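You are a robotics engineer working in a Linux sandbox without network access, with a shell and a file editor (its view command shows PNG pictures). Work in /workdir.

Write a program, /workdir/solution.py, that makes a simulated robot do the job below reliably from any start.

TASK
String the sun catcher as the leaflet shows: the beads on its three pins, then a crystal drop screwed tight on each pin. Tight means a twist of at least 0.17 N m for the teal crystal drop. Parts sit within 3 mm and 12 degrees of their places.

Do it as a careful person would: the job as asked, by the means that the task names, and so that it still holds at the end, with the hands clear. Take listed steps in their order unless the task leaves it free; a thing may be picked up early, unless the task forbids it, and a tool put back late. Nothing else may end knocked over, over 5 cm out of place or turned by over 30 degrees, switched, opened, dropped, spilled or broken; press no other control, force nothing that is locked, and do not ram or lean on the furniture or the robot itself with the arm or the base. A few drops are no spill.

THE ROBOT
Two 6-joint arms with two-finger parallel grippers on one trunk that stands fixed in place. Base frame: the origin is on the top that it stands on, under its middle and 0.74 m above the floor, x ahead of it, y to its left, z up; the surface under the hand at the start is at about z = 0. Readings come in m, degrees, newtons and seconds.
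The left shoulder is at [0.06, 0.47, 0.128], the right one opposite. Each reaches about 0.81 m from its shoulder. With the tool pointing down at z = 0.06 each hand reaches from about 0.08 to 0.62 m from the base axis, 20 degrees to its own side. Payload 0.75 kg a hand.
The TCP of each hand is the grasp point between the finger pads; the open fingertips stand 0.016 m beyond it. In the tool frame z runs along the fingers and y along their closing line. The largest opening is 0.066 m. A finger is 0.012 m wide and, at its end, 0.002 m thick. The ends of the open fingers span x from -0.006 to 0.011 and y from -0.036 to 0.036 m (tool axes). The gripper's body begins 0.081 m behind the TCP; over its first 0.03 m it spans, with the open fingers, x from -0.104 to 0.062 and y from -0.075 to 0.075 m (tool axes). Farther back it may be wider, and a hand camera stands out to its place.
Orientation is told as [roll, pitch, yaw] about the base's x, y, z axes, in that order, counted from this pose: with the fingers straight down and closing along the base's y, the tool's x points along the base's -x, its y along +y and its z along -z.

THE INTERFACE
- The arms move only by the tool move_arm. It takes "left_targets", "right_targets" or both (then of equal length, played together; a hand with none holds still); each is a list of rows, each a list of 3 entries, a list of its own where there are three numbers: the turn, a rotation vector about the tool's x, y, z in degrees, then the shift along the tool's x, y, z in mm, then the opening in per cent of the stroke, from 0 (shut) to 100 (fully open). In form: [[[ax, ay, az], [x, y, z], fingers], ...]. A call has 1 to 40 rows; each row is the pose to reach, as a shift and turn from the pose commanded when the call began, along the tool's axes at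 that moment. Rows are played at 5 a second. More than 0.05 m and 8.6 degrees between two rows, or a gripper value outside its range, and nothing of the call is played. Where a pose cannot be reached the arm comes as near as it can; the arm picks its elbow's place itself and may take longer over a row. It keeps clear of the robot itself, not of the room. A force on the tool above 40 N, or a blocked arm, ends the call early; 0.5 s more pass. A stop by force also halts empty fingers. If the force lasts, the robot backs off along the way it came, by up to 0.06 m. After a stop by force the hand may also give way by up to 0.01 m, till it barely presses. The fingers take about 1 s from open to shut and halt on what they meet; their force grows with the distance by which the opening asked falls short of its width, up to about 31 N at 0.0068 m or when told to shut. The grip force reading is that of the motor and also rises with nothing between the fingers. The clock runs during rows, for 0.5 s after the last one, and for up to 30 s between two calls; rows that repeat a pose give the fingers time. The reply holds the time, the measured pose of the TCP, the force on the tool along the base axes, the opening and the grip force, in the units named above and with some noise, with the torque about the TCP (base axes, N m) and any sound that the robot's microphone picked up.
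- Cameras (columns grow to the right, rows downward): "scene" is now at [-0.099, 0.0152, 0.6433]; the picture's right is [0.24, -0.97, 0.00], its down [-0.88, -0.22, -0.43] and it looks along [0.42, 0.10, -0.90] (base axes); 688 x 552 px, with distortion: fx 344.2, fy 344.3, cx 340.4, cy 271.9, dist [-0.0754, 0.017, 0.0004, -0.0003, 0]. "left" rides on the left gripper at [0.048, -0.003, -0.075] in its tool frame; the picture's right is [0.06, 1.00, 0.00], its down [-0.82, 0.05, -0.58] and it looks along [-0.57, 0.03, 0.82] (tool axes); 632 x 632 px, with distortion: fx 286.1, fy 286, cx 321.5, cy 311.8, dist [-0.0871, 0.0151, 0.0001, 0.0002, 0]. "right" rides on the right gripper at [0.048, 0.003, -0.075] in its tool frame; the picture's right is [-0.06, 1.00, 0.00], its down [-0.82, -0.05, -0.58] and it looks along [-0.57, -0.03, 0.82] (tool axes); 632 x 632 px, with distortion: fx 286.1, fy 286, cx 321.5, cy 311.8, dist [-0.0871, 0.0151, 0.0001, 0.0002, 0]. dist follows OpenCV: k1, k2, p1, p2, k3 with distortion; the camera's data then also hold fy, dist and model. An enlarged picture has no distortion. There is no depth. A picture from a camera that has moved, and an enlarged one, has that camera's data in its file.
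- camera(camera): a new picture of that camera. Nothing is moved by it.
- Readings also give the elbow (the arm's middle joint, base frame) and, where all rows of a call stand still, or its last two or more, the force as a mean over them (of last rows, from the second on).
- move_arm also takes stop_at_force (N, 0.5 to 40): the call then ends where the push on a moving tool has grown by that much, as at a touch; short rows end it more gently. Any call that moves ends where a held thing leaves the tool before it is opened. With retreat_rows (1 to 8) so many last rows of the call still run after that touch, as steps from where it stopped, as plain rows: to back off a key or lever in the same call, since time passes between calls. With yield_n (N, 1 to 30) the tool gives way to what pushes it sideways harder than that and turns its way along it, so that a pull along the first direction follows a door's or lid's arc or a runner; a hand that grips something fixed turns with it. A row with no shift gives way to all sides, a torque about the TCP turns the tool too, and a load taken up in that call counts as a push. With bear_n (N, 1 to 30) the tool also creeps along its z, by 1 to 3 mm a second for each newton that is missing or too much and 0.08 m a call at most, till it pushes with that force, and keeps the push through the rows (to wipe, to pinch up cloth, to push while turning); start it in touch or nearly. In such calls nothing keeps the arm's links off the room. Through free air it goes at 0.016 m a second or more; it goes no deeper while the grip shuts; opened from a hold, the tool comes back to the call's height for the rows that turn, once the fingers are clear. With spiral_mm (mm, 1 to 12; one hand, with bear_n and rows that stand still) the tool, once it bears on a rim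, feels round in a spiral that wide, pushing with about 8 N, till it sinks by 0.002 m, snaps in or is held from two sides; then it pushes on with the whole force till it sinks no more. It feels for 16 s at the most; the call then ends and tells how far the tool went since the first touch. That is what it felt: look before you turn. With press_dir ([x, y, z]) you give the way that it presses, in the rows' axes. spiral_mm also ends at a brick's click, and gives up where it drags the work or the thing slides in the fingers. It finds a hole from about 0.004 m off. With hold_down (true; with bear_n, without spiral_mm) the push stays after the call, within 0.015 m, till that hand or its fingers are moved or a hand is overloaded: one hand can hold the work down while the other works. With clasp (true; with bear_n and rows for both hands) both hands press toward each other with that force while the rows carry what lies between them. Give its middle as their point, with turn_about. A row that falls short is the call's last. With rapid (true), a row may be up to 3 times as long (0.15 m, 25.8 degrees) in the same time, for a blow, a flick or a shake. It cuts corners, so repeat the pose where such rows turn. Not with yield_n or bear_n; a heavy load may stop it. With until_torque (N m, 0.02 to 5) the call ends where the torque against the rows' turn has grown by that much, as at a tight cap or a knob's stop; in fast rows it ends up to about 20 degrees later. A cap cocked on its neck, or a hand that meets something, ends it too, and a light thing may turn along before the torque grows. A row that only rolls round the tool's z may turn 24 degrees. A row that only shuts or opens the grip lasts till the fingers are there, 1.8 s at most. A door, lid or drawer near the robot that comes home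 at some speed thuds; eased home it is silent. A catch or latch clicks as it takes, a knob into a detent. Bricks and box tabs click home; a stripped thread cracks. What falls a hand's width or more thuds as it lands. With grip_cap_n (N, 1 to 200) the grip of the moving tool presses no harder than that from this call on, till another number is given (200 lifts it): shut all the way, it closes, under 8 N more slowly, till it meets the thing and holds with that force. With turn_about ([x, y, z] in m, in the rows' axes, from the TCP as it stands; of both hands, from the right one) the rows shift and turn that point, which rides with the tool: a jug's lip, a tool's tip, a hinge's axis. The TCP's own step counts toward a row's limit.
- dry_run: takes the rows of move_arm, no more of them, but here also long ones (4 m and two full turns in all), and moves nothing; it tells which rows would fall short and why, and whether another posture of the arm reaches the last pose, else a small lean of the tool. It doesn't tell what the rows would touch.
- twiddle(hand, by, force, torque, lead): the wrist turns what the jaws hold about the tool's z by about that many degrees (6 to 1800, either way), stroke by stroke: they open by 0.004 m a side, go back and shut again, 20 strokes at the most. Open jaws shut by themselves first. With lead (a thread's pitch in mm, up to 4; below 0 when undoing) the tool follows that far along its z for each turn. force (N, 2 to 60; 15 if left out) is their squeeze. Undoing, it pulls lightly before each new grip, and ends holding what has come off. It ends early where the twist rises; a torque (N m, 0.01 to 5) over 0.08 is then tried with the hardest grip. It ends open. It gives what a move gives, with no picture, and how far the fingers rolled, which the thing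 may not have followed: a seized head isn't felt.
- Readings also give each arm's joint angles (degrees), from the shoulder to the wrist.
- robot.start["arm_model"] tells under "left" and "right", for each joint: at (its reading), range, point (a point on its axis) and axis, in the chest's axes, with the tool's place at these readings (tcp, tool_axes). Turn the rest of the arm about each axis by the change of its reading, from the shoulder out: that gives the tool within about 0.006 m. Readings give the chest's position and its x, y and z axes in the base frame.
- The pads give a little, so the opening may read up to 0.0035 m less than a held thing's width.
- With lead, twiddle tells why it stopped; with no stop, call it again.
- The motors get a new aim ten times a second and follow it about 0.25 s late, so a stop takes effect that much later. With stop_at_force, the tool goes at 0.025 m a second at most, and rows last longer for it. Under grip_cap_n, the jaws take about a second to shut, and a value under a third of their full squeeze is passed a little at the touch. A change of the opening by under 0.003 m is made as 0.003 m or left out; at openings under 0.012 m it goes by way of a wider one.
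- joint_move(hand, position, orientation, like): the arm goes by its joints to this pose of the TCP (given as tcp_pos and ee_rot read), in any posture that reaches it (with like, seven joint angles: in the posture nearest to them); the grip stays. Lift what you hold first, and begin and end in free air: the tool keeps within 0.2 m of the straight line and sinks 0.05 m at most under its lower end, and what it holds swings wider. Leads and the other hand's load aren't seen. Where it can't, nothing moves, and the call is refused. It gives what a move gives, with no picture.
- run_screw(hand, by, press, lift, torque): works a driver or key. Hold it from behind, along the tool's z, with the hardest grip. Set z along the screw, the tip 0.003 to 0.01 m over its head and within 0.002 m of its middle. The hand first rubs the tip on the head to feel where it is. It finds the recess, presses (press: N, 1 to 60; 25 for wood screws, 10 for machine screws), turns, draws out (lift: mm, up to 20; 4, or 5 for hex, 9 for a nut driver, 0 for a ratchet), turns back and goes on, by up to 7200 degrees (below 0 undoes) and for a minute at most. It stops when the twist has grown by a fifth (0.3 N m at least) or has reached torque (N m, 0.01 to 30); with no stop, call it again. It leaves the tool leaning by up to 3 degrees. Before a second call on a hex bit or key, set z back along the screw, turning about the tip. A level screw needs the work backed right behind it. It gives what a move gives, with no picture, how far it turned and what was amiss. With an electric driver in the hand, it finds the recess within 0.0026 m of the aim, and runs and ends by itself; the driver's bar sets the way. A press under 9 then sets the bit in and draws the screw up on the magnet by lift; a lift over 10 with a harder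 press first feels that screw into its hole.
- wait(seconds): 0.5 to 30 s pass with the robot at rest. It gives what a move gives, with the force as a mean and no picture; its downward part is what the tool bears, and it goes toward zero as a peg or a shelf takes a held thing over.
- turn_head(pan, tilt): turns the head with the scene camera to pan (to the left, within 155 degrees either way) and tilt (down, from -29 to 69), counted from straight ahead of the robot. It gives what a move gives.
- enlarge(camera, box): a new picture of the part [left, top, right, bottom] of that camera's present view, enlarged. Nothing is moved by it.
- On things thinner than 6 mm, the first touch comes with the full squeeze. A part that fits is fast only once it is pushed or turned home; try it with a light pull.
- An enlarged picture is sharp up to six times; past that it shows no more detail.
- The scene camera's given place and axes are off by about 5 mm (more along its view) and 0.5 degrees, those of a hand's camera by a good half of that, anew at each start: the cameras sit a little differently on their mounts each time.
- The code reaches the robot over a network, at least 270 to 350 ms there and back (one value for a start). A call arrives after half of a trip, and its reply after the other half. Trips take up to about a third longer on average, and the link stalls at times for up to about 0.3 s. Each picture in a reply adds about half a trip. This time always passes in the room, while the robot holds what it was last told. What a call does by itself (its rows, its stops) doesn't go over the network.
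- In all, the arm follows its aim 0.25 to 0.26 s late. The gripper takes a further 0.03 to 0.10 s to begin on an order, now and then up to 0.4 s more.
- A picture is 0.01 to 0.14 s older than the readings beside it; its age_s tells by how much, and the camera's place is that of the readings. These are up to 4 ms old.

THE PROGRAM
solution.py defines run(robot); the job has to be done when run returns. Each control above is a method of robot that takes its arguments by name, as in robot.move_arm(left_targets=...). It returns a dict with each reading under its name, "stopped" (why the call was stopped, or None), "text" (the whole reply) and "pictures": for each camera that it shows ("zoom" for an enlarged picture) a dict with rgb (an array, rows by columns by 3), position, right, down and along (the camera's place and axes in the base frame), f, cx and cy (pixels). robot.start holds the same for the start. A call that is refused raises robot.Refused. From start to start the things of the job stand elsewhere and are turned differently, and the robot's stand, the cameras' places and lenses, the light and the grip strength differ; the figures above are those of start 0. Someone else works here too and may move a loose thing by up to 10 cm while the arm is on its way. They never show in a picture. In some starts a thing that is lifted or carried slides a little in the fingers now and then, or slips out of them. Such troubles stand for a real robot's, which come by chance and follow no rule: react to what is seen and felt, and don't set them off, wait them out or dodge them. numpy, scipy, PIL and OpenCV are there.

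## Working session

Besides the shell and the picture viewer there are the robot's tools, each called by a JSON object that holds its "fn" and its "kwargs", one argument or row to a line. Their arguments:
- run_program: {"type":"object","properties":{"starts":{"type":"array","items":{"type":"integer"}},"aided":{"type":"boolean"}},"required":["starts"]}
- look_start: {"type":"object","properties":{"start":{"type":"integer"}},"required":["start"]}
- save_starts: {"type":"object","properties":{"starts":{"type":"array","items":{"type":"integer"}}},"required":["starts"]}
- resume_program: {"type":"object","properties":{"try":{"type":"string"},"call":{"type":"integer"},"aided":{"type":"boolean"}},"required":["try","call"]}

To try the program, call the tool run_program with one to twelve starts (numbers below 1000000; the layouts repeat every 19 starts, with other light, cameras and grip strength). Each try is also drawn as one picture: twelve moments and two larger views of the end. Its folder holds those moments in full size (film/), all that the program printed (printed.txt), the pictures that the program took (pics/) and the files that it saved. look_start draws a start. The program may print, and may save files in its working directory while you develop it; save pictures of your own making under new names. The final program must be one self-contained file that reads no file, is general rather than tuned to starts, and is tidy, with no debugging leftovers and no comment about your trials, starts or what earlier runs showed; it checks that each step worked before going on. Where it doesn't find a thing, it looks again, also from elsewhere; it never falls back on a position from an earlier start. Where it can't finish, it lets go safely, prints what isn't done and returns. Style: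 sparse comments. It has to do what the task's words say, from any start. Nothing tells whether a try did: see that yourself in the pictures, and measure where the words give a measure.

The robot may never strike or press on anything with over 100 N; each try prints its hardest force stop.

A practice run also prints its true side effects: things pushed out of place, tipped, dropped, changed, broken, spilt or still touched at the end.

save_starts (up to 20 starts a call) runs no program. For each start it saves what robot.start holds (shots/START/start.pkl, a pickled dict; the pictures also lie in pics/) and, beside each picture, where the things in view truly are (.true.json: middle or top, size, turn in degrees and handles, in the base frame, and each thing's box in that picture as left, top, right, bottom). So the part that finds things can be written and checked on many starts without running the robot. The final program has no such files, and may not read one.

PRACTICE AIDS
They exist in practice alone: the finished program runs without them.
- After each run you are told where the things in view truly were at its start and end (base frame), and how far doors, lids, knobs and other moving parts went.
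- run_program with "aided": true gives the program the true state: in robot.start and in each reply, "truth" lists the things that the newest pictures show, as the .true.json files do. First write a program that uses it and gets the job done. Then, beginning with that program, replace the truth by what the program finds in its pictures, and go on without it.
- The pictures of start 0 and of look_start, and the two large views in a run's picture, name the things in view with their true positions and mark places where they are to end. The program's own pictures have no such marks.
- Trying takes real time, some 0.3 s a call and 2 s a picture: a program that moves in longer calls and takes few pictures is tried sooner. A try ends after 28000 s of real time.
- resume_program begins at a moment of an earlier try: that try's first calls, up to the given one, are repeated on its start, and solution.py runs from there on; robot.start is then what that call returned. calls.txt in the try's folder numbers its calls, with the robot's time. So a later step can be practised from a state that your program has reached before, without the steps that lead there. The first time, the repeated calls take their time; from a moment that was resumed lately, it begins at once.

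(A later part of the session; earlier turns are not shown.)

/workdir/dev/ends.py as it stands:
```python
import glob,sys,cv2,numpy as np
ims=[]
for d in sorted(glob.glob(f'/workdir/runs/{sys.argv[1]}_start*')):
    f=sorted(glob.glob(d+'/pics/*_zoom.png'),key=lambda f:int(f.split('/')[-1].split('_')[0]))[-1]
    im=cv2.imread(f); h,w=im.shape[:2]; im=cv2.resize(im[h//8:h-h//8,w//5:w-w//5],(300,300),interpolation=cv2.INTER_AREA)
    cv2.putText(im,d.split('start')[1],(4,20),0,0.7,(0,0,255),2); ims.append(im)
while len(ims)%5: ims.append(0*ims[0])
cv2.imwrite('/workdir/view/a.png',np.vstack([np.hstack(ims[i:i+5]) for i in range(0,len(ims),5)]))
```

```bash
cd /workdir && cmp solution.py dev/final_044.py && echo same && python3 dev/ends.py 044
```

```text
same
```

View /workdir/view/a.png

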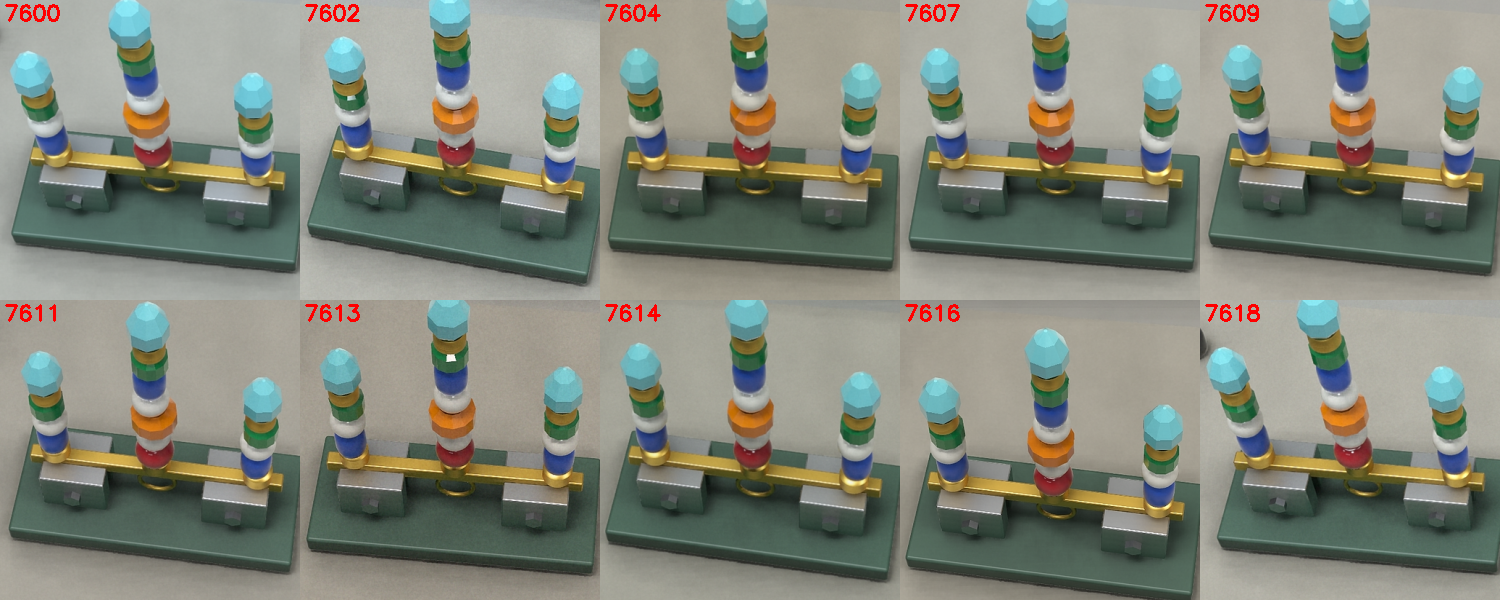

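{"fn": "run_program", "kwargs": {
  "starts": [5714,7601,7603,7605,7606,7608,7610,7612,7615,7617]
}}

```text
start 5714: the program ran to its end; ended at 1735 s after 1102 calls; force stops 0; side effects: none; picture: runs/045_start5714/film.png
truly, at the start (base frame, m): gold spacer bead middle [0.21, 0.308, 0.005], turned 23.0 degrees; blue barrel bead middle [0.242, 0.204, 0.01], turned 86.0 degrees; white pearl bead middle [0.211, -0.141, 0.008], turned -144.0 degrees; green faceted bead middle [0.282, 0.308, 0.008], turned 75.0 degrees; gold spacer bead middle [0.194, -0.228, 0.005], turned -21.0 degrees; red round bead middle [0.443, 0.287, 0.009], turned -111.0 degrees; white pearl bead middle [0.287, -0.125, 0.008], turned 89.0 degrees; orange faceted bead middle [0.194, 0.071, 0.01], turned -66.0 degrees; white pearl bead middle [0.402, -0.194, 0.008], turned -141.0 degrees; blue barrel bead middle [0.272, -0.199, 0.01], turned -77.0 degrees; green faceted bead middle [0.404, 0.06, 0.008], turned 137.0 degrees; gold spacer bead middle [0.365, 0.387, 0.005], turned 115.0 degrees; blue barrel bead middle [0.359, 0.015, 0.01], turned 104.0 degrees; white pearl bead middle [0.258, -0.279, 0.008], turned -171.0 degrees; green faceted bead middle [0.133, 0.087, 0.008], turned -54.0 degrees; teal crystal drop middle [0.384, -0.121, 0.01], turned 76.0 degrees
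truly, at the end (base frame, m): gold spacer bead middle [0.282, 0.062, 0.051], turned 8.0 degrees; blue barrel bead middle [0.284, 0.061, 0.132], turned 53.0 degrees; white pearl bead middle [0.284, 0.062, 0.114], turned -134.0 degrees; green faceted bead middle [0.284, 0.062, 0.149], turned 37.0 degrees; gold spacer bead middle [0.281, 0.006, 0.051], turned 40.0 degrees; red round bead middle [0.284, 0.061, 0.064], turned -133.0 degrees; white pearl bead middle [0.283, 0.061, 0.08], turned 76.0 degrees; orange faceted bead middle [0.283, 0.062, 0.097], turned -82.0 degrees; white pearl bead middle [0.285, 0.117, 0.083], turned 38.0 degrees; blue barrel bead middle [0.281, 0.007, 0.066], turned -22.0 degrees; green faceted bead middle [0.282, 0.007, 0.098], turned -139.0 degrees; gold spacer bead middle [0.285, 0.117, 0.051], turned -180.0 degrees; blue barrel bead middle [0.285, 0.116, 0.066], turned 147.0 degrees; white pearl bead middle [0.281, 0.006, 0.083], turned -103.0 degrees; green faceted bead middle [0.285, 0.116, 0.098], turned -43.0 degrees; teal crystal drop middle [0.283, 0.061, 0.175], turned -148.0 degrees
The left drop took a twist of 0.29 N m.
The right drop took a twist of 0.28 N m.
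The middle drop took a twist of 0.28 N m.
The sun catcher is strung and its drops are tight.

start 7601: the program ran to its end; ended at 1480 s after 987 calls; force stops 0; side effects: none; picture: runs/045_start7601/film.png
truly, at the start (base frame, m): gold spacer bead middle [0.134, 0.33, 0.005], turned 146.0 degrees; blue barrel bead middle [0.245, 0.445, 0.01], turned -98.0 degrees; white pearl bead middle [0.35, 0.069, 0.008], turned 117.0 degrees; green faceted bead middle [0.343, 0.362, 0.008], turned 62.0 degrees; gold spacer bead middle [0.085, -0.049, 0.005], turned 123.0 degrees; red round bead middle [0.047, 0.119, 0.009], turned -114.0 degrees; white pearl bead middle [0.21, -0.077, 0.008], turned 59.0 degrees; orange faceted bead middle [0.2, 0.227, 0.01], turned -168.0 degrees; white pearl bead middle [0.331, 0.197, 0.008], turned -52.0 degrees; blue barrel bead middle [0.24, -0.141, 0.01], turned 47.0 degrees; green faceted bead middle [0.286, -0.104, 0.008], turned -169.0 degrees; gold spacer bead middle [0.241, -0.031, 0.005], turned -81.0 degrees; blue barrel bead middle [0.384, 0.145, 0.01], turned -99.0 degrees; white pearl bead middle [0.305, 0.097, 0.008], turned -89.0 degrees; green faceted bead middle [0.225, 0.267, 0.008], turned 73.0 degrees; teal crystal drop middle [0.154, -0.145, 0.01], turned 22.0 degrees
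truly, at the end (base frame, m): gold spacer bead middle [0.236, 0.111, 0.051], turned 150.0 degrees; blue barrel bead middle [0.237, 0.111, 0.132], turned -162.0 degrees; white pearl bead middle [0.239, 0.166, 0.083], turned 112.0 degrees; green faceted bead middle [0.238, 0.165, 0.098], turned 13.0 degrees; gold spacer bead middle [0.234, 0.055, 0.051], turned 60.0 degrees; red round bead middle [0.236, 0.111, 0.064], turned -87.0 degrees; white pearl bead middle [0.234, 0.056, 0.083], turned -13.0 degrees; orange faceted bead middle [0.237, 0.111, 0.097], turned -123.0 degrees; white pearl bead middle [0.237, 0.111, 0.08], turned -40.0 degrees; blue barrel bead middle [0.234, 0.056, 0.066], turned 113.0 degrees; green faceted bead middle [0.234, 0.055, 0.098], turned -112.0 degrees; gold spacer bead middle [0.239, 0.166, 0.051], turned 36.0 degrees; blue barrel bead middle [0.239, 0.167, 0.066], turned -75.0 degrees; white pearl bead middle [0.236, 0.111, 0.114], turned 173.0 degrees; green faceted bead middle [0.237, 0.11, 0.149], turned 53.0 degrees; teal crystal drop middle [0.237, 0.111, 0.175], turned -67.0 degrees
The left drop took a twist of 0.30 N m.
The right drop took a twist of 0.27 N m.
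The middle drop took a twist of 0.28 N m.
The sun catcher is strung and its drops are tight.

start 7603: the program ran to its end; ended at 1632 s after 1021 calls; force stops 0; side effects: none; picture: runs/045_start7603/film.png
truly, at the start (base frame, m): gold spacer bead middle [0.328, 0.341, 0.005], turned 51.0 degrees; blue barrel bead middle [0.413, 0.146, 0.01], turned 178.0 degrees; white pearl bead middle [0.117, -0.049, 0.008], turned -115.0 degrees; green faceted bead middle [0.434, -0.042, 0.008], turned 43.0 degrees; gold spacer bead middle [0.195, -0.073, 0.005], turned 22.0 degrees; red round bead middle [0.202, 0.208, 0.009], turned -133.0 degrees; white pearl bead middle [0.114, -0.145, 0.008], turned -76.0 degrees; orange faceted bead middle [0.387, 0.255, 0.01], turned 169.0 degrees; white pearl bead middle [0.459, -0.002, 0.008], turned -153.0 degrees; blue barrel bead middle [0.144, 0.01, 0.01], turned -136.0 degrees; green faceted bead middle [0.272, 0.366, 0.008], turned 28.0 degrees; gold spacer bead middle [0.241, 0.254, 0.005], turned -82.0 degrees; blue barrel bead middle [0.385, -0.219, 0.01], turned 82.0 degrees; white pearl bead middle [0.368, -0.179, 0.008], turned -105.0 degrees; green faceted bead middle [0.271, 0.21, 0.008], turned -139.0 degrees; teal crystal drop middle [0.155, 0.108, 0.01], turned 34.0 degrees
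truly, at the end (base frame, m): gold spacer bead middle [0.285, 0.114, 0.051], turned 69.0 degrees; blue barrel bead middle [0.284, 0.115, 0.066], turned 162.0 degrees; white pearl bead middle [0.285, 0.06, 0.08], turned -77.0 degrees; green faceted bead middle [0.285, 0.005, 0.098], turned 87.0 degrees; gold spacer bead middle [0.284, 0.004, 0.051], turned -51.0 degrees; red round bead middle [0.285, 0.06, 0.064], turned -126.0 degrees; white pearl bead middle [0.285, 0.115, 0.083], turned 4.0 degrees; orange faceted bead middle [0.285, 0.059, 0.097], turned 137.0 degrees; white pearl bead middle [0.285, 0.059, 0.114], turned -167.0 degrees; blue barrel bead middle [0.285, 0.059, 0.132], turned -121.0 degrees; green faceted bead middle [0.285, 0.114, 0.098], turned 42.0 degrees; gold spacer bead middle [0.284, 0.059, 0.051], turned -63.0 degrees; blue barrel bead middle [0.286, 0.004, 0.066], turned 139.0 degrees; white pearl bead middle [0.285, 0.005, 0.083], turned -26.0 degrees; green faceted bead middle [0.285, 0.059, 0.149], turned -168.0 degrees; teal crystal drop middle [0.285, 0.005, 0.124], turned -102.0 degrees
The left drop took a twist of 0.27 N m.
The right drop took a twist of 0.28 N m.
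The middle drop took a twist of 0.27 N m.
The sun catcher is strung and its drops are tight.

start 7605: the program ran to its end; ended at 1579 s after 980 calls; force stops 0; side effects: none; picture: runs/045_start7605/film.png
truly, at the start (base frame, m): gold spacer bead middle [0.23, 0.27, 0.005], turned 50.0 degrees; blue barrel bead middle [0.202, 0.317, 0.01], turned 89.0 degrees; white pearl bead middle [0.194, 0.071, 0.008], turned 25.0 degrees; green faceted bead middle [0.268, 0.441, 0.008], turned 43.0 degrees; gold spacer bead middle [0.265, -0.169, 0.005], turned -103.0 degrees; red round bead middle [0.361, 0.115, 0.009], turned -157.0 degrees; white pearl bead middle [0.067, 0.108, 0.008], turned -25.0 degrees; orange faceted bead middle [0.298, 0.392, 0.01], turned 40.0 degrees; white pearl bead middle [0.297, 0.041, 0.008], turned 145.0 degrees; blue barrel bead middle [0.155, 0.165, 0.01], turned -17.0 degrees; green faceted bead middle [0.26, 0.345, 0.008], turned -17.0 degrees; gold spacer bead middle [0.163, 0.403, 0.005], turned -145.0 degrees; blue barrel bead middle [0.415, -0.083, 0.01], turned -39.0 degrees; white pearl bead middle [0.432, 0.277, 0.008], turned -83.0 degrees; green faceted bead middle [0.205, 0.203, 0.008], turned -110.0 degrees; teal crystal drop middle [0.341, -0.053, 0.01], turned -84.0 degrees
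truly, at the end (base frame, m): gold spacer bead middle [0.284, 0.159, 0.051], turned 76.0 degrees; blue barrel bead middle [0.284, 0.159, 0.132], turned 102.0 degrees; white pearl bead middle [0.285, 0.159, 0.114], turned 38.0 degrees; green faceted bead middle [0.284, 0.105, 0.098], turned -4.0 degrees; gold spacer bead middle [0.284, 0.105, 0.051], turned -36.0 degrees; red round bead middle [0.284, 0.159, 0.064], turned -165.0 degrees; white pearl bead middle [0.285, 0.159, 0.08], turned 1.0 degrees; orange faceted bead middle [0.285, 0.159, 0.097], turned 17.0 degrees; white pearl bead middle [0.285, 0.105, 0.083], turned 132.0 degrees; blue barrel bead middle [0.284, 0.214, 0.066], turned 4.0 degrees; green faceted bead middle [0.285, 0.159, 0.149], turned -161.0 degrees; gold spacer bead middle [0.284, 0.214, 0.051], turned -42.0 degrees; blue barrel bead middle [0.284, 0.104, 0.066], turned 26.0 degrees; white pearl bead middle [0.285, 0.215, 0.083], turned -137.0 degrees; green faceted bead middle [0.285, 0.214, 0.098], turned -133.0 degrees; teal crystal drop middle [0.284, 0.159, 0.175], turned -42.0 degrees
Trouble: a green part is not where it was seen.
The left drop took a twist of 0.29 N m.
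The right drop took a twist of 0.29 N m.
The middle drop took a twist of 0.26 N m.
The sun catcher is strung and its drops are tight.

start 7606: the program ran to its end; ended at 1705 s after 1088 calls; force stops 0; side effects: none; picture: runs/045_start7606/film.png
truly, at the start (base frame, m): gold spacer bead middle [0.193, 0.111, 0.005], turned -172.0 degrees; blue barrel bead middle [0.365, -0.026, 0.01], turned -161.0 degrees; white pearl bead middle [0.442, -0.216, 0.008], turned -28.0 degrees; green faceted bead middle [0.401, 0.294, 0.008], turned 171.0 degrees; gold spacer bead middle [0.237, -0.171, 0.005], turned -51.0 degrees; red round bead middle [0.3, 0.217, 0.009], turned -24.0 degrees; white pearl bead middle [0.181, -0.121, 0.008], turned 170.0 degrees; orange faceted bead middle [0.086, 0.166, 0.01], turned 41.0 degrees; white pearl bead middle [0.203, 0.184, 0.008], turned 134.0 degrees; blue barrel bead middle [0.031, -0.068, 0.01], turned 51.0 degrees; green faceted bead middle [0.354, 0.028, 0.008], turned 162.0 degrees; gold spacer bead middle [0.153, 0.231, 0.005], turned -165.0 degrees; blue barrel bead middle [0.332, -0.126, 0.01], turned -76.0 degrees; white pearl bead middle [0.297, -0.279, 0.008], turned -76.0 degrees; green faceted bead middle [0.281, 0.305, 0.008], turned 7.0 degrees; teal crystal drop middle [0.147, -0.004, 0.01], turned -40.0 degrees
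truly, at the end (base frame, m): gold spacer bead middle [0.287, 0.115, 0.051], turned -59.0 degrees; blue barrel bead middle [0.285, 0.062, 0.132], turned 179.0 degrees; white pearl bead middle [0.288, 0.116, 0.083], turned 134.0 degrees; green faceted bead middle [0.286, 0.116, 0.098], turned 120.0 degrees; gold spacer bead middle [0.282, 0.006, 0.051], turned -2.0 degrees; red round bead middle [0.285, 0.06, 0.064], turned -45.0 degrees; white pearl bead middle [0.285, 0.061, 0.114], turned 179.0 degrees; orange faceted bead middle [0.285, 0.06, 0.097], turned 67.0 degrees; white pearl bead middle [0.285, 0.062, 0.08], turned 125.0 degrees; blue barrel bead middle [0.287, 0.115, 0.066], turned 107.0 degrees; green faceted bead middle [0.283, 0.006, 0.098], turned 98.0 degrees; gold spacer bead middle [0.284, 0.061, 0.051], turned 172.0 degrees; blue barrel bead middle [0.283, 0.006, 0.066], turned -37.0 degrees; white pearl bead middle [0.282, 0.007, 0.083], turned -19.0 degrees; green faceted bead middle [0.285, 0.061, 0.149], turned -28.0 degrees; teal crystal drop middle [0.284, 0.061, 0.175], turned 60.0 degrees
Trouble: a gold part is not where it was seen.
The left drop took a twist of 0.27 N m.
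The right drop took a twist of 0.27 N m.
The middle drop took a twist of 0.26 N m.
The sun catcher is strung and its drops are tight.

start 7608: the program ran to its end; ended at 1669 s after 1006 calls; force stops 0; side effects: none; picture: runs/045_start7608/film.png
truly, at the start (base frame, m): gold spacer bead middle [0.151, 0.187, 0.005], turned 71.0 degrees; blue barrel bead middle [0.217, 0.005, 0.01], turned -79.0 degrees; white pearl bead middle [0.371, 0.089, 0.008], turned -153.0 degrees; green faceted bead middle [0.312, 0.22, 0.008], turned 47.0 degrees; gold spacer bead middle [0.282, -0.22, 0.005], turned -81.0 degrees; red round bead middle [0.33, 0.177, 0.009], turned 78.0 degrees; white pearl bead middle [0.169, -0.273, 0.008], turned 101.0 degrees; orange faceted bead middle [0.346, -0.12, 0.01], turned -159.0 degrees; white pearl bead middle [0.118, 0.127, 0.008], turned -6.0 degrees; blue barrel bead middle [0.216, 0.074, 0.01], turned 76.0 degrees; green faceted bead middle [0.358, 0.007, 0.008], turned 134.0 degrees; gold spacer bead middle [0.4, 0.31, 0.005], turned 115.0 degrees; blue barrel bead middle [0.116, -0.107, 0.01], turned -109.0 degrees; white pearl bead middle [0.291, -0.053, 0.008], turned 102.0 degrees; green faceted bead middle [0.272, 0.185, 0.008], turned 111.0 degrees; teal crystal drop middle [0.145, -0.052, 0.01], turned -127.0 degrees
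truly, at the end (base frame, m): gold spacer bead middle [0.284, 0.06, 0.051], turned 76.0 degrees; blue barrel bead middle [0.288, 0.115, 0.066], turned 107.0 degrees; white pearl bead middle [0.285, 0.06, 0.114], turned 173.0 degrees; green faceted bead middle [0.288, 0.115, 0.098], turned 23.0 degrees; gold spacer bead middle [0.281, 0.005, 0.051], turned -42.0 degrees; red round bead middle [0.286, 0.061, 0.064], turned 85.0 degrees; white pearl bead middle [0.282, 0.005, 0.083], turned 147.0 degrees; orange faceted bead middle [0.285, 0.061, 0.097], turned -174.0 degrees; white pearl bead middle [0.284, 0.06, 0.08], turned -14.0 degrees; blue barrel bead middle [0.285, 0.06, 0.132], turned 160.0 degrees; green faceted bead middle [0.282, 0.005, 0.098], turned 100.0 degrees; gold spacer bead middle [0.289, 0.115, 0.051], turned -157.0 degrees; blue barrel bead middle [0.281, 0.005, 0.066], turned -45.0 degrees; white pearl bead middle [0.289, 0.115, 0.083], turned 88.0 degrees; green faceted bead middle [0.284, 0.06, 0.149], turned 90.0 degrees; teal crystal drop middle [0.285, 0.06, 0.175], turned -3.0 degrees
Trouble: a white part is not where it was seen.
Trouble: the right arm was stopped: stopped in row 4 (right hand): the held thing left the tool; the commanded pose is now the measured one.
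The left drop took a twist of 0.27 N m.
The right drop took a twist of 0.29 N m.
The middle drop took a twist of 0.32 N m.
The sun catcher is strung and its drops are tight.

start 7610: the program ran to its end; ended at 1729 s after 1077 calls; force stops 0; side effects: none; picture: runs/045_start7610/film.png
truly, at the start (base frame, m): gold spacer bead middle [0.298, 0.223, 0.005], turned -27.0 degrees; blue barrel bead middle [0.355, 0.015, 0.01], turned -12.0 degrees; white pearl bead middle [0.127, -0.06, 0.008], turned -175.0 degrees; green faceted bead middle [0.181, 0.249, 0.008], turned 121.0 degrees; gold spacer bead middle [0.416, -0.031, 0.005], turned 65.0 degrees; red round bead middle [0.402, 0.024, 0.009], turned 150.0 degrees; white pearl bead middle [0.201, -0.111, 0.008], turned -145.0 degrees; orange faceted bead middle [0.157, 0.166, 0.01], turned -137.0 degrees; white pearl bead middle [0.042, -0.101, 0.008], turned 38.0 degrees; blue barrel bead middle [0.257, -0.14, 0.01], turned -137.0 degrees; green faceted bead middle [0.397, 0.132, 0.008], turned -62.0 degrees; gold spacer bead middle [0.316, 0.437, 0.005], turned 44.0 degrees; blue barrel bead middle [0.401, -0.257, 0.01], turned -165.0 degrees; white pearl bead middle [0.296, -0.23, 0.008], turned 91.0 degrees; green faceted bead middle [0.236, 0.192, 0.008], turned -39.0 degrees; teal crystal drop middle [0.343, -0.195, 0.01], turned -95.0 degrees
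truly, at the end (base frame, m): gold spacer bead middle [0.285, 0.059, 0.051], turned -51.0 degrees; blue barrel bead middle [0.285, 0.06, 0.132], turned -48.0 degrees; white pearl bead middle [0.284, 0.06, 0.08], turned -102.0 degrees; green faceted bead middle [0.284, 0.06, 0.149], turned 118.0 degrees; gold spacer bead middle [0.284, 0.005, 0.051], turned -73.0 degrees; red round bead middle [0.284, 0.06, 0.064], turned 111.0 degrees; white pearl bead middle [0.285, 0.06, 0.114], turned -130.0 degrees; orange faceted bead middle [0.285, 0.06, 0.097], turned -117.0 degrees; white pearl bead middle [0.286, 0.115, 0.083], turned 130.0 degrees; blue barrel bead middle [0.285, 0.115, 0.066], turned -72.0 degrees; green faceted bead middle [0.284, 0.006, 0.098], turned -78.0 degrees; gold spacer bead middle [0.286, 0.115, 0.051], turned 102.0 degrees; blue barrel bead middle [0.284, 0.004, 0.066], turned -97.0 degrees; white pearl bead middle [0.284, 0.006, 0.083], turned 159.0 degrees; green faceted bead middle [0.285, 0.115, 0.098], turned -57.0 degrees; teal crystal drop middle [0.285, 0.06, 0.175], turned -103.0 degrees
The left drop took a twist of 0.29 N m.
The right drop took a twist of 0.28 N m.
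The middle drop took a twist of 0.28 N m.
The sun catcher is strung and its drops are tight.

start 7612: the program ran to its end; ended at 1629 s after 1016 calls; force stops 0; side effects: none; picture: runs/045_start7612/film.png
truly, at the start (base frame, m): gold spacer bead middle [0.214, 0.014, 0.005], turned -75.0 degrees; blue barrel bead middle [0.41, 0.368, 0.01], turned -120.0 degrees; white pearl bead middle [0.408, -0.23, 0.008], turned -63.0 degrees; green faceted bead middle [0.185, -0.046, 0.008], turned -61.0 degrees; gold spacer bead middle [0.209, -0.12, 0.005], turned -85.0 degrees; red round bead middle [0.31, 0.267, 0.009], turned 125.0 degrees; white pearl bead middle [0.191, 0.094, 0.008], turned 67.0 degrees; orange faceted bead middle [0.251, 0.288, 0.01], turned -165.0 degrees; white pearl bead middle [0.196, -0.182, 0.008], turned -126.0 degrees; blue barrel bead middle [0.371, 0.004, 0.01], turned -166.0 degrees; green faceted bead middle [0.163, 0.203, 0.008], turned 151.0 degrees; gold spacer bead middle [0.429, 0.248, 0.005], turned 179.0 degrees; blue barrel bead middle [0.361, -0.123, 0.01], turned -170.0 degrees; white pearl bead middle [0.411, -0.08, 0.008], turned -141.0 degrees; green faceted bead middle [0.101, 0.048, 0.008], turned -88.0 degrees; teal crystal drop middle [0.15, -0.12, 0.01], turned -159.0 degrees
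truly, at the end (base frame, m): gold spacer bead middle [0.285, 0.06, 0.051], turned -13.0 degrees; blue barrel bead middle [0.285, 0.06, 0.132], turned -169.0 degrees; white pearl bead middle [0.283, 0.006, 0.083], turned -21.0 degrees; green faceted bead middle [0.283, 0.006, 0.098], turned -51.0 degrees; gold spacer bead middle [0.283, 0.006, 0.051], turned 164.0 degrees; red round bead middle [0.285, 0.061, 0.064], turned 103.0 degrees; white pearl bead middle [0.284, 0.06, 0.08], turned 84.0 degrees; orange faceted bead middle [0.284, 0.061, 0.097], turned 171.0 degrees; white pearl bead middle [0.286, 0.114, 0.083], turned -73.0 degrees; blue barrel bead middle [0.286, 0.116, 0.066], turned 168.0 degrees; green faceted bead middle [0.285, 0.06, 0.149], turned 146.0 degrees; gold spacer bead middle [0.286, 0.116, 0.051], turned -80.0 degrees; blue barrel bead middle [0.283, 0.006, 0.066], turned -113.0 degrees; white pearl bead middle [0.285, 0.06, 0.114], turned -143.0 degrees; green faceted bead middle [0.286, 0.115, 0.098], turned -29.0 degrees; teal crystal drop middle [0.284, 0.06, 0.175], turned 37.0 degrees
The left drop took a twist of 0.26 N m.
The right drop took a twist of 0.29 N m.
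The middle drop took a twist of 0.30 N m.
The sun catcher is strung and its drops are tight.

start 7615: the program ran to its end; ended at 1647 s after 1019 calls; force stops 0; side effects: none; picture: runs/045_start7615/film.png
truly, at the start (base frame, m): gold spacer bead middle [0.355, 0.355, 0.005], turned -123.0 degrees; blue barrel bead middle [0.266, 0.442, 0.01], turned 10.0 degrees; white pearl bead middle [0.266, 0.236, 0.008], turned 90.0 degrees; green faceted bead middle [0.311, 0.269, 0.008], turned -96.0 degrees; gold spacer bead middle [0.358, 0.138, 0.005], turned 137.0 degrees; red round bead middle [0.085, 0.086, 0.009], turned 90.0 degrees; white pearl bead middle [0.395, 0.0, 0.008], turned -94.0 degrees; orange faceted bead middle [0.104, 0.135, 0.01], turned -176.0 degrees; white pearl bead middle [0.176, -0.086, 0.008], turned -16.0 degrees; blue barrel bead middle [0.401, -0.078, 0.01], turned -171.0 degrees; green faceted bead middle [0.194, 0.143, 0.008], turned 34.0 degrees; gold spacer bead middle [0.363, 0.065, 0.005], turned -25.0 degrees; blue barrel bead middle [0.326, -0.171, 0.01], turned -24.0 degrees; white pearl bead middle [0.424, -0.119, 0.008], turned -60.0 degrees; green faceted bead middle [0.186, 0.344, 0.008], turned 164.0 degrees; teal crystal drop middle [0.253, -0.074, 0.01], turned -170.0 degrees
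truly, at the end (base frame, m): gold spacer bead middle [0.284, 0.11, 0.051], turned -156.0 degrees; blue barrel bead middle [0.284, 0.109, 0.132], turned -35.0 degrees; white pearl bead middle [0.285, 0.109, 0.08], turned 67.0 degrees; green faceted bead middle [0.285, 0.165, 0.098], turned -112.0 degrees; gold spacer bead middle [0.284, 0.055, 0.051], turned 80.0 degrees; red round bead middle [0.284, 0.11, 0.064], turned 84.0 degrees; white pearl bead middle [0.284, 0.11, 0.114], turned -99.0 degrees; orange faceted bead middle [0.285, 0.109, 0.097], turned -144.0 degrees; white pearl bead middle [0.284, 0.165, 0.083], turned 49.0 degrees; blue barrel bead middle [0.285, 0.165, 0.066], turned -100.0 degrees; green faceted bead middle [0.284, 0.054, 0.098], turned 122.0 degrees; gold spacer bead middle [0.285, 0.164, 0.051], turned 74.0 degrees; blue barrel bead middle [0.283, 0.055, 0.066], turned 36.0 degrees; white pearl bead middle [0.284, 0.055, 0.083], turned -11.0 degrees; green faceted bead middle [0.284, 0.11, 0.149], turned 148.0 degrees; teal crystal drop middle [0.284, 0.11, 0.175], turned -108.0 degrees
Trouble: a red part is not where it was seen.
The left drop took a twist of 0.27 N m.
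The right drop took a twist of 0.28 N m.
The middle drop took a twist of 0.26 N m.
The sun catcher is strung and its drops are tight.

start 7617: the program ran to its end; ended at 1636 s after 1040 calls; force stops 0; side effects: none; picture: runs/045_start7617/film.png
truly, at the start (base frame, m): gold spacer bead middle [0.166, 0.325, 0.005], turned -162.0 degrees; blue barrel bead middle [0.275, 0.18, 0.01], turned -9.0 degrees; white pearl bead middle [0.202, 0.055, 0.008], turned 54.0 degrees; green faceted bead middle [0.372, 0.374, 0.008], turned 142.0 degrees; gold spacer bead middle [0.057, -0.091, 0.005], turned -73.0 degrees; red round bead middle [0.414, 0.01, 0.009], turned -106.0 degrees; white pearl bead middle [0.227, -0.152, 0.008], turned -81.0 degrees; orange faceted bead middle [0.236, 0.306, 0.01], turned 91.0 degrees; white pearl bead middle [0.126, -0.046, 0.008], turned 98.0 degrees; blue barrel bead middle [0.445, 0.128, 0.01], turned -173.0 degrees; green faceted bead middle [0.109, 0.12, 0.008], turned -103.0 degrees; gold spacer bead middle [0.243, 0.382, 0.005], turned -58.0 degrees; blue barrel bead middle [0.341, -0.262, 0.01], turned -70.0 degrees; white pearl bead middle [0.207, 0.122, 0.008], turned -165.0 degrees; green faceted bead middle [0.107, 0.001, 0.008], turned -81.0 degrees; teal crystal drop middle [0.292, -0.157, 0.01], turned -173.0 degrees
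truly, at the end (base frame, m): gold spacer bead middle [0.285, 0.06, 0.051], turned 172.0 degrees; blue barrel bead middle [0.285, 0.059, 0.132], turned -27.0 degrees; white pearl bead middle [0.285, 0.06, 0.114], turned 128.0 degrees; green faceted bead middle [0.285, 0.115, 0.098], turned 95.0 degrees; gold spacer bead middle [0.285, 0.006, 0.051], turned -113.0 degrees; red round bead middle [0.285, 0.061, 0.064], turned -99.0 degrees; white pearl bead middle [0.284, 0.004, 0.083], turned -12.0 degrees; orange faceted bead middle [0.285, 0.059, 0.097], turned 83.0 degrees; white pearl bead middle [0.285, 0.114, 0.083], turned 125.0 degrees; blue barrel bead middle [0.286, 0.115, 0.066], turned 156.0 degrees; green faceted bead middle [0.285, 0.06, 0.149], turned -94.0 degrees; gold spacer bead middle [0.285, 0.114, 0.051], turned 36.0 degrees; blue barrel bead middle [0.285, 0.004, 0.066], turned -28.0 degrees; white pearl bead middle [0.285, 0.061, 0.08], turned -97.0 degrees; green faceted bead middle [0.284, 0.005, 0.098], turned -112.0 degrees; teal crystal drop middle [0.285, 0.06, 0.175], turned -153.0 degrees
The left drop took a twist of 0.29 N m.
The right drop took a twist of 0.27 N m.
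The middle drop took a twist of 0.26 N m.
The sun catcher is strung and its drops are tight.
```

```bash
cd /workdir && cmp solution.py dev/final_044.py && cmp solution.py runs/045_start7617/solution.py && echo same && python3 dev/ends.py 045; grep -h Trouble runs/04[45]_*/printed.txt | sed -E 's/a (red|gold|white|green|orange|blue|teal) part/a X part/' | cut -c1-90 | sort | uniq -c; grep -l Trouble runs/04[45]_*/printed.txt | wc -l; grep -l 'not where' runs/04[45]_*/printed.txt | wc -l; grep -ho 'twist of [0-9.]*' runs/04[45]_*/printed.txt | sort | uniq -c | tr '\n' ' '; grep -nE 'open\(|pickle|truth|#D|imwrite|imread' solution.py
```

```text
same
      9 Trouble: a X part is not where it was seen.
      1 Trouble: the right arm was stopped: stopped in row 4 (right hand): the held thing left the
      1 Trouble: the white part is not made out in the hand.
8
8
      6 twist of 0.26      22 twist of 0.27      10 twist of 0.28      12 twist of 0.29       4 twist of 0.30       4 twist of 0.31       2 twist of 0.32 
```

View /workdir/view/a.png

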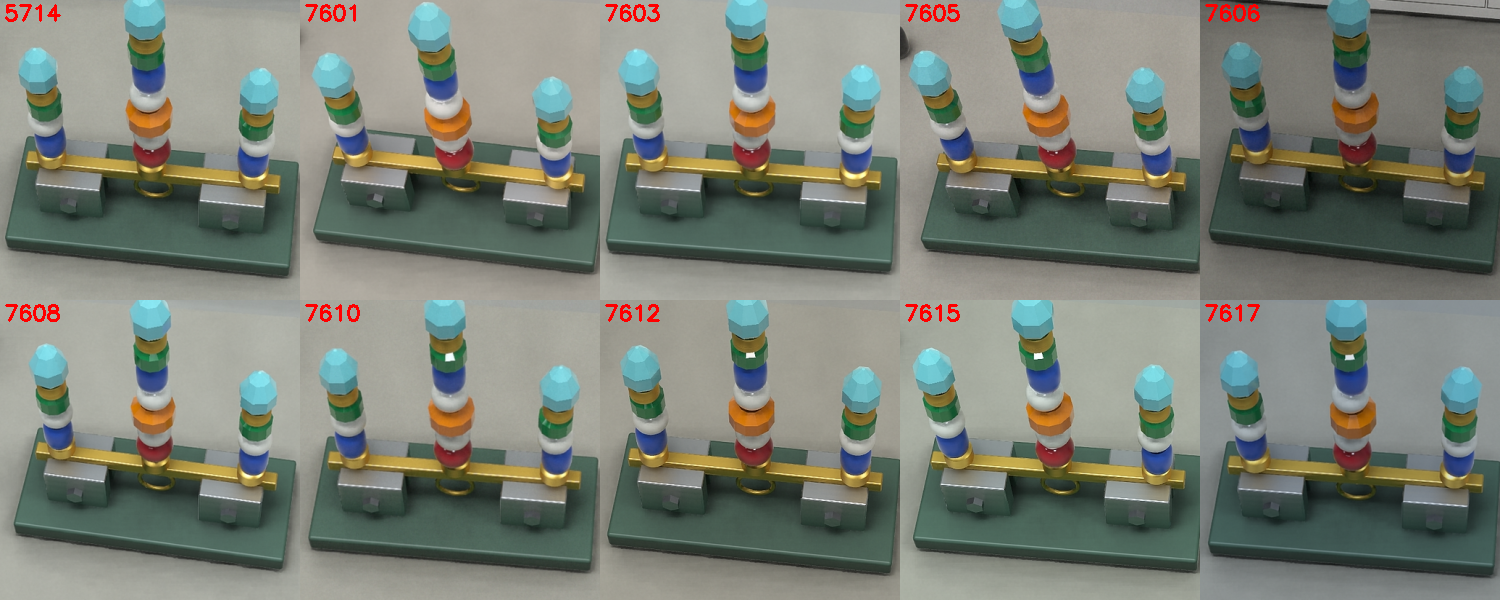

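```bash
cd /workdir && cmp solution.py dev/final_044.py && echo identical && python3 -m py_compile solution.py && echo compiles && wc -l solution.py && grep -nE "open\(|pickle|imwrite|imread|np\.load|np\.save|truth" solution.py | head
```

```text
identical
compiles
1857 solution.py
```

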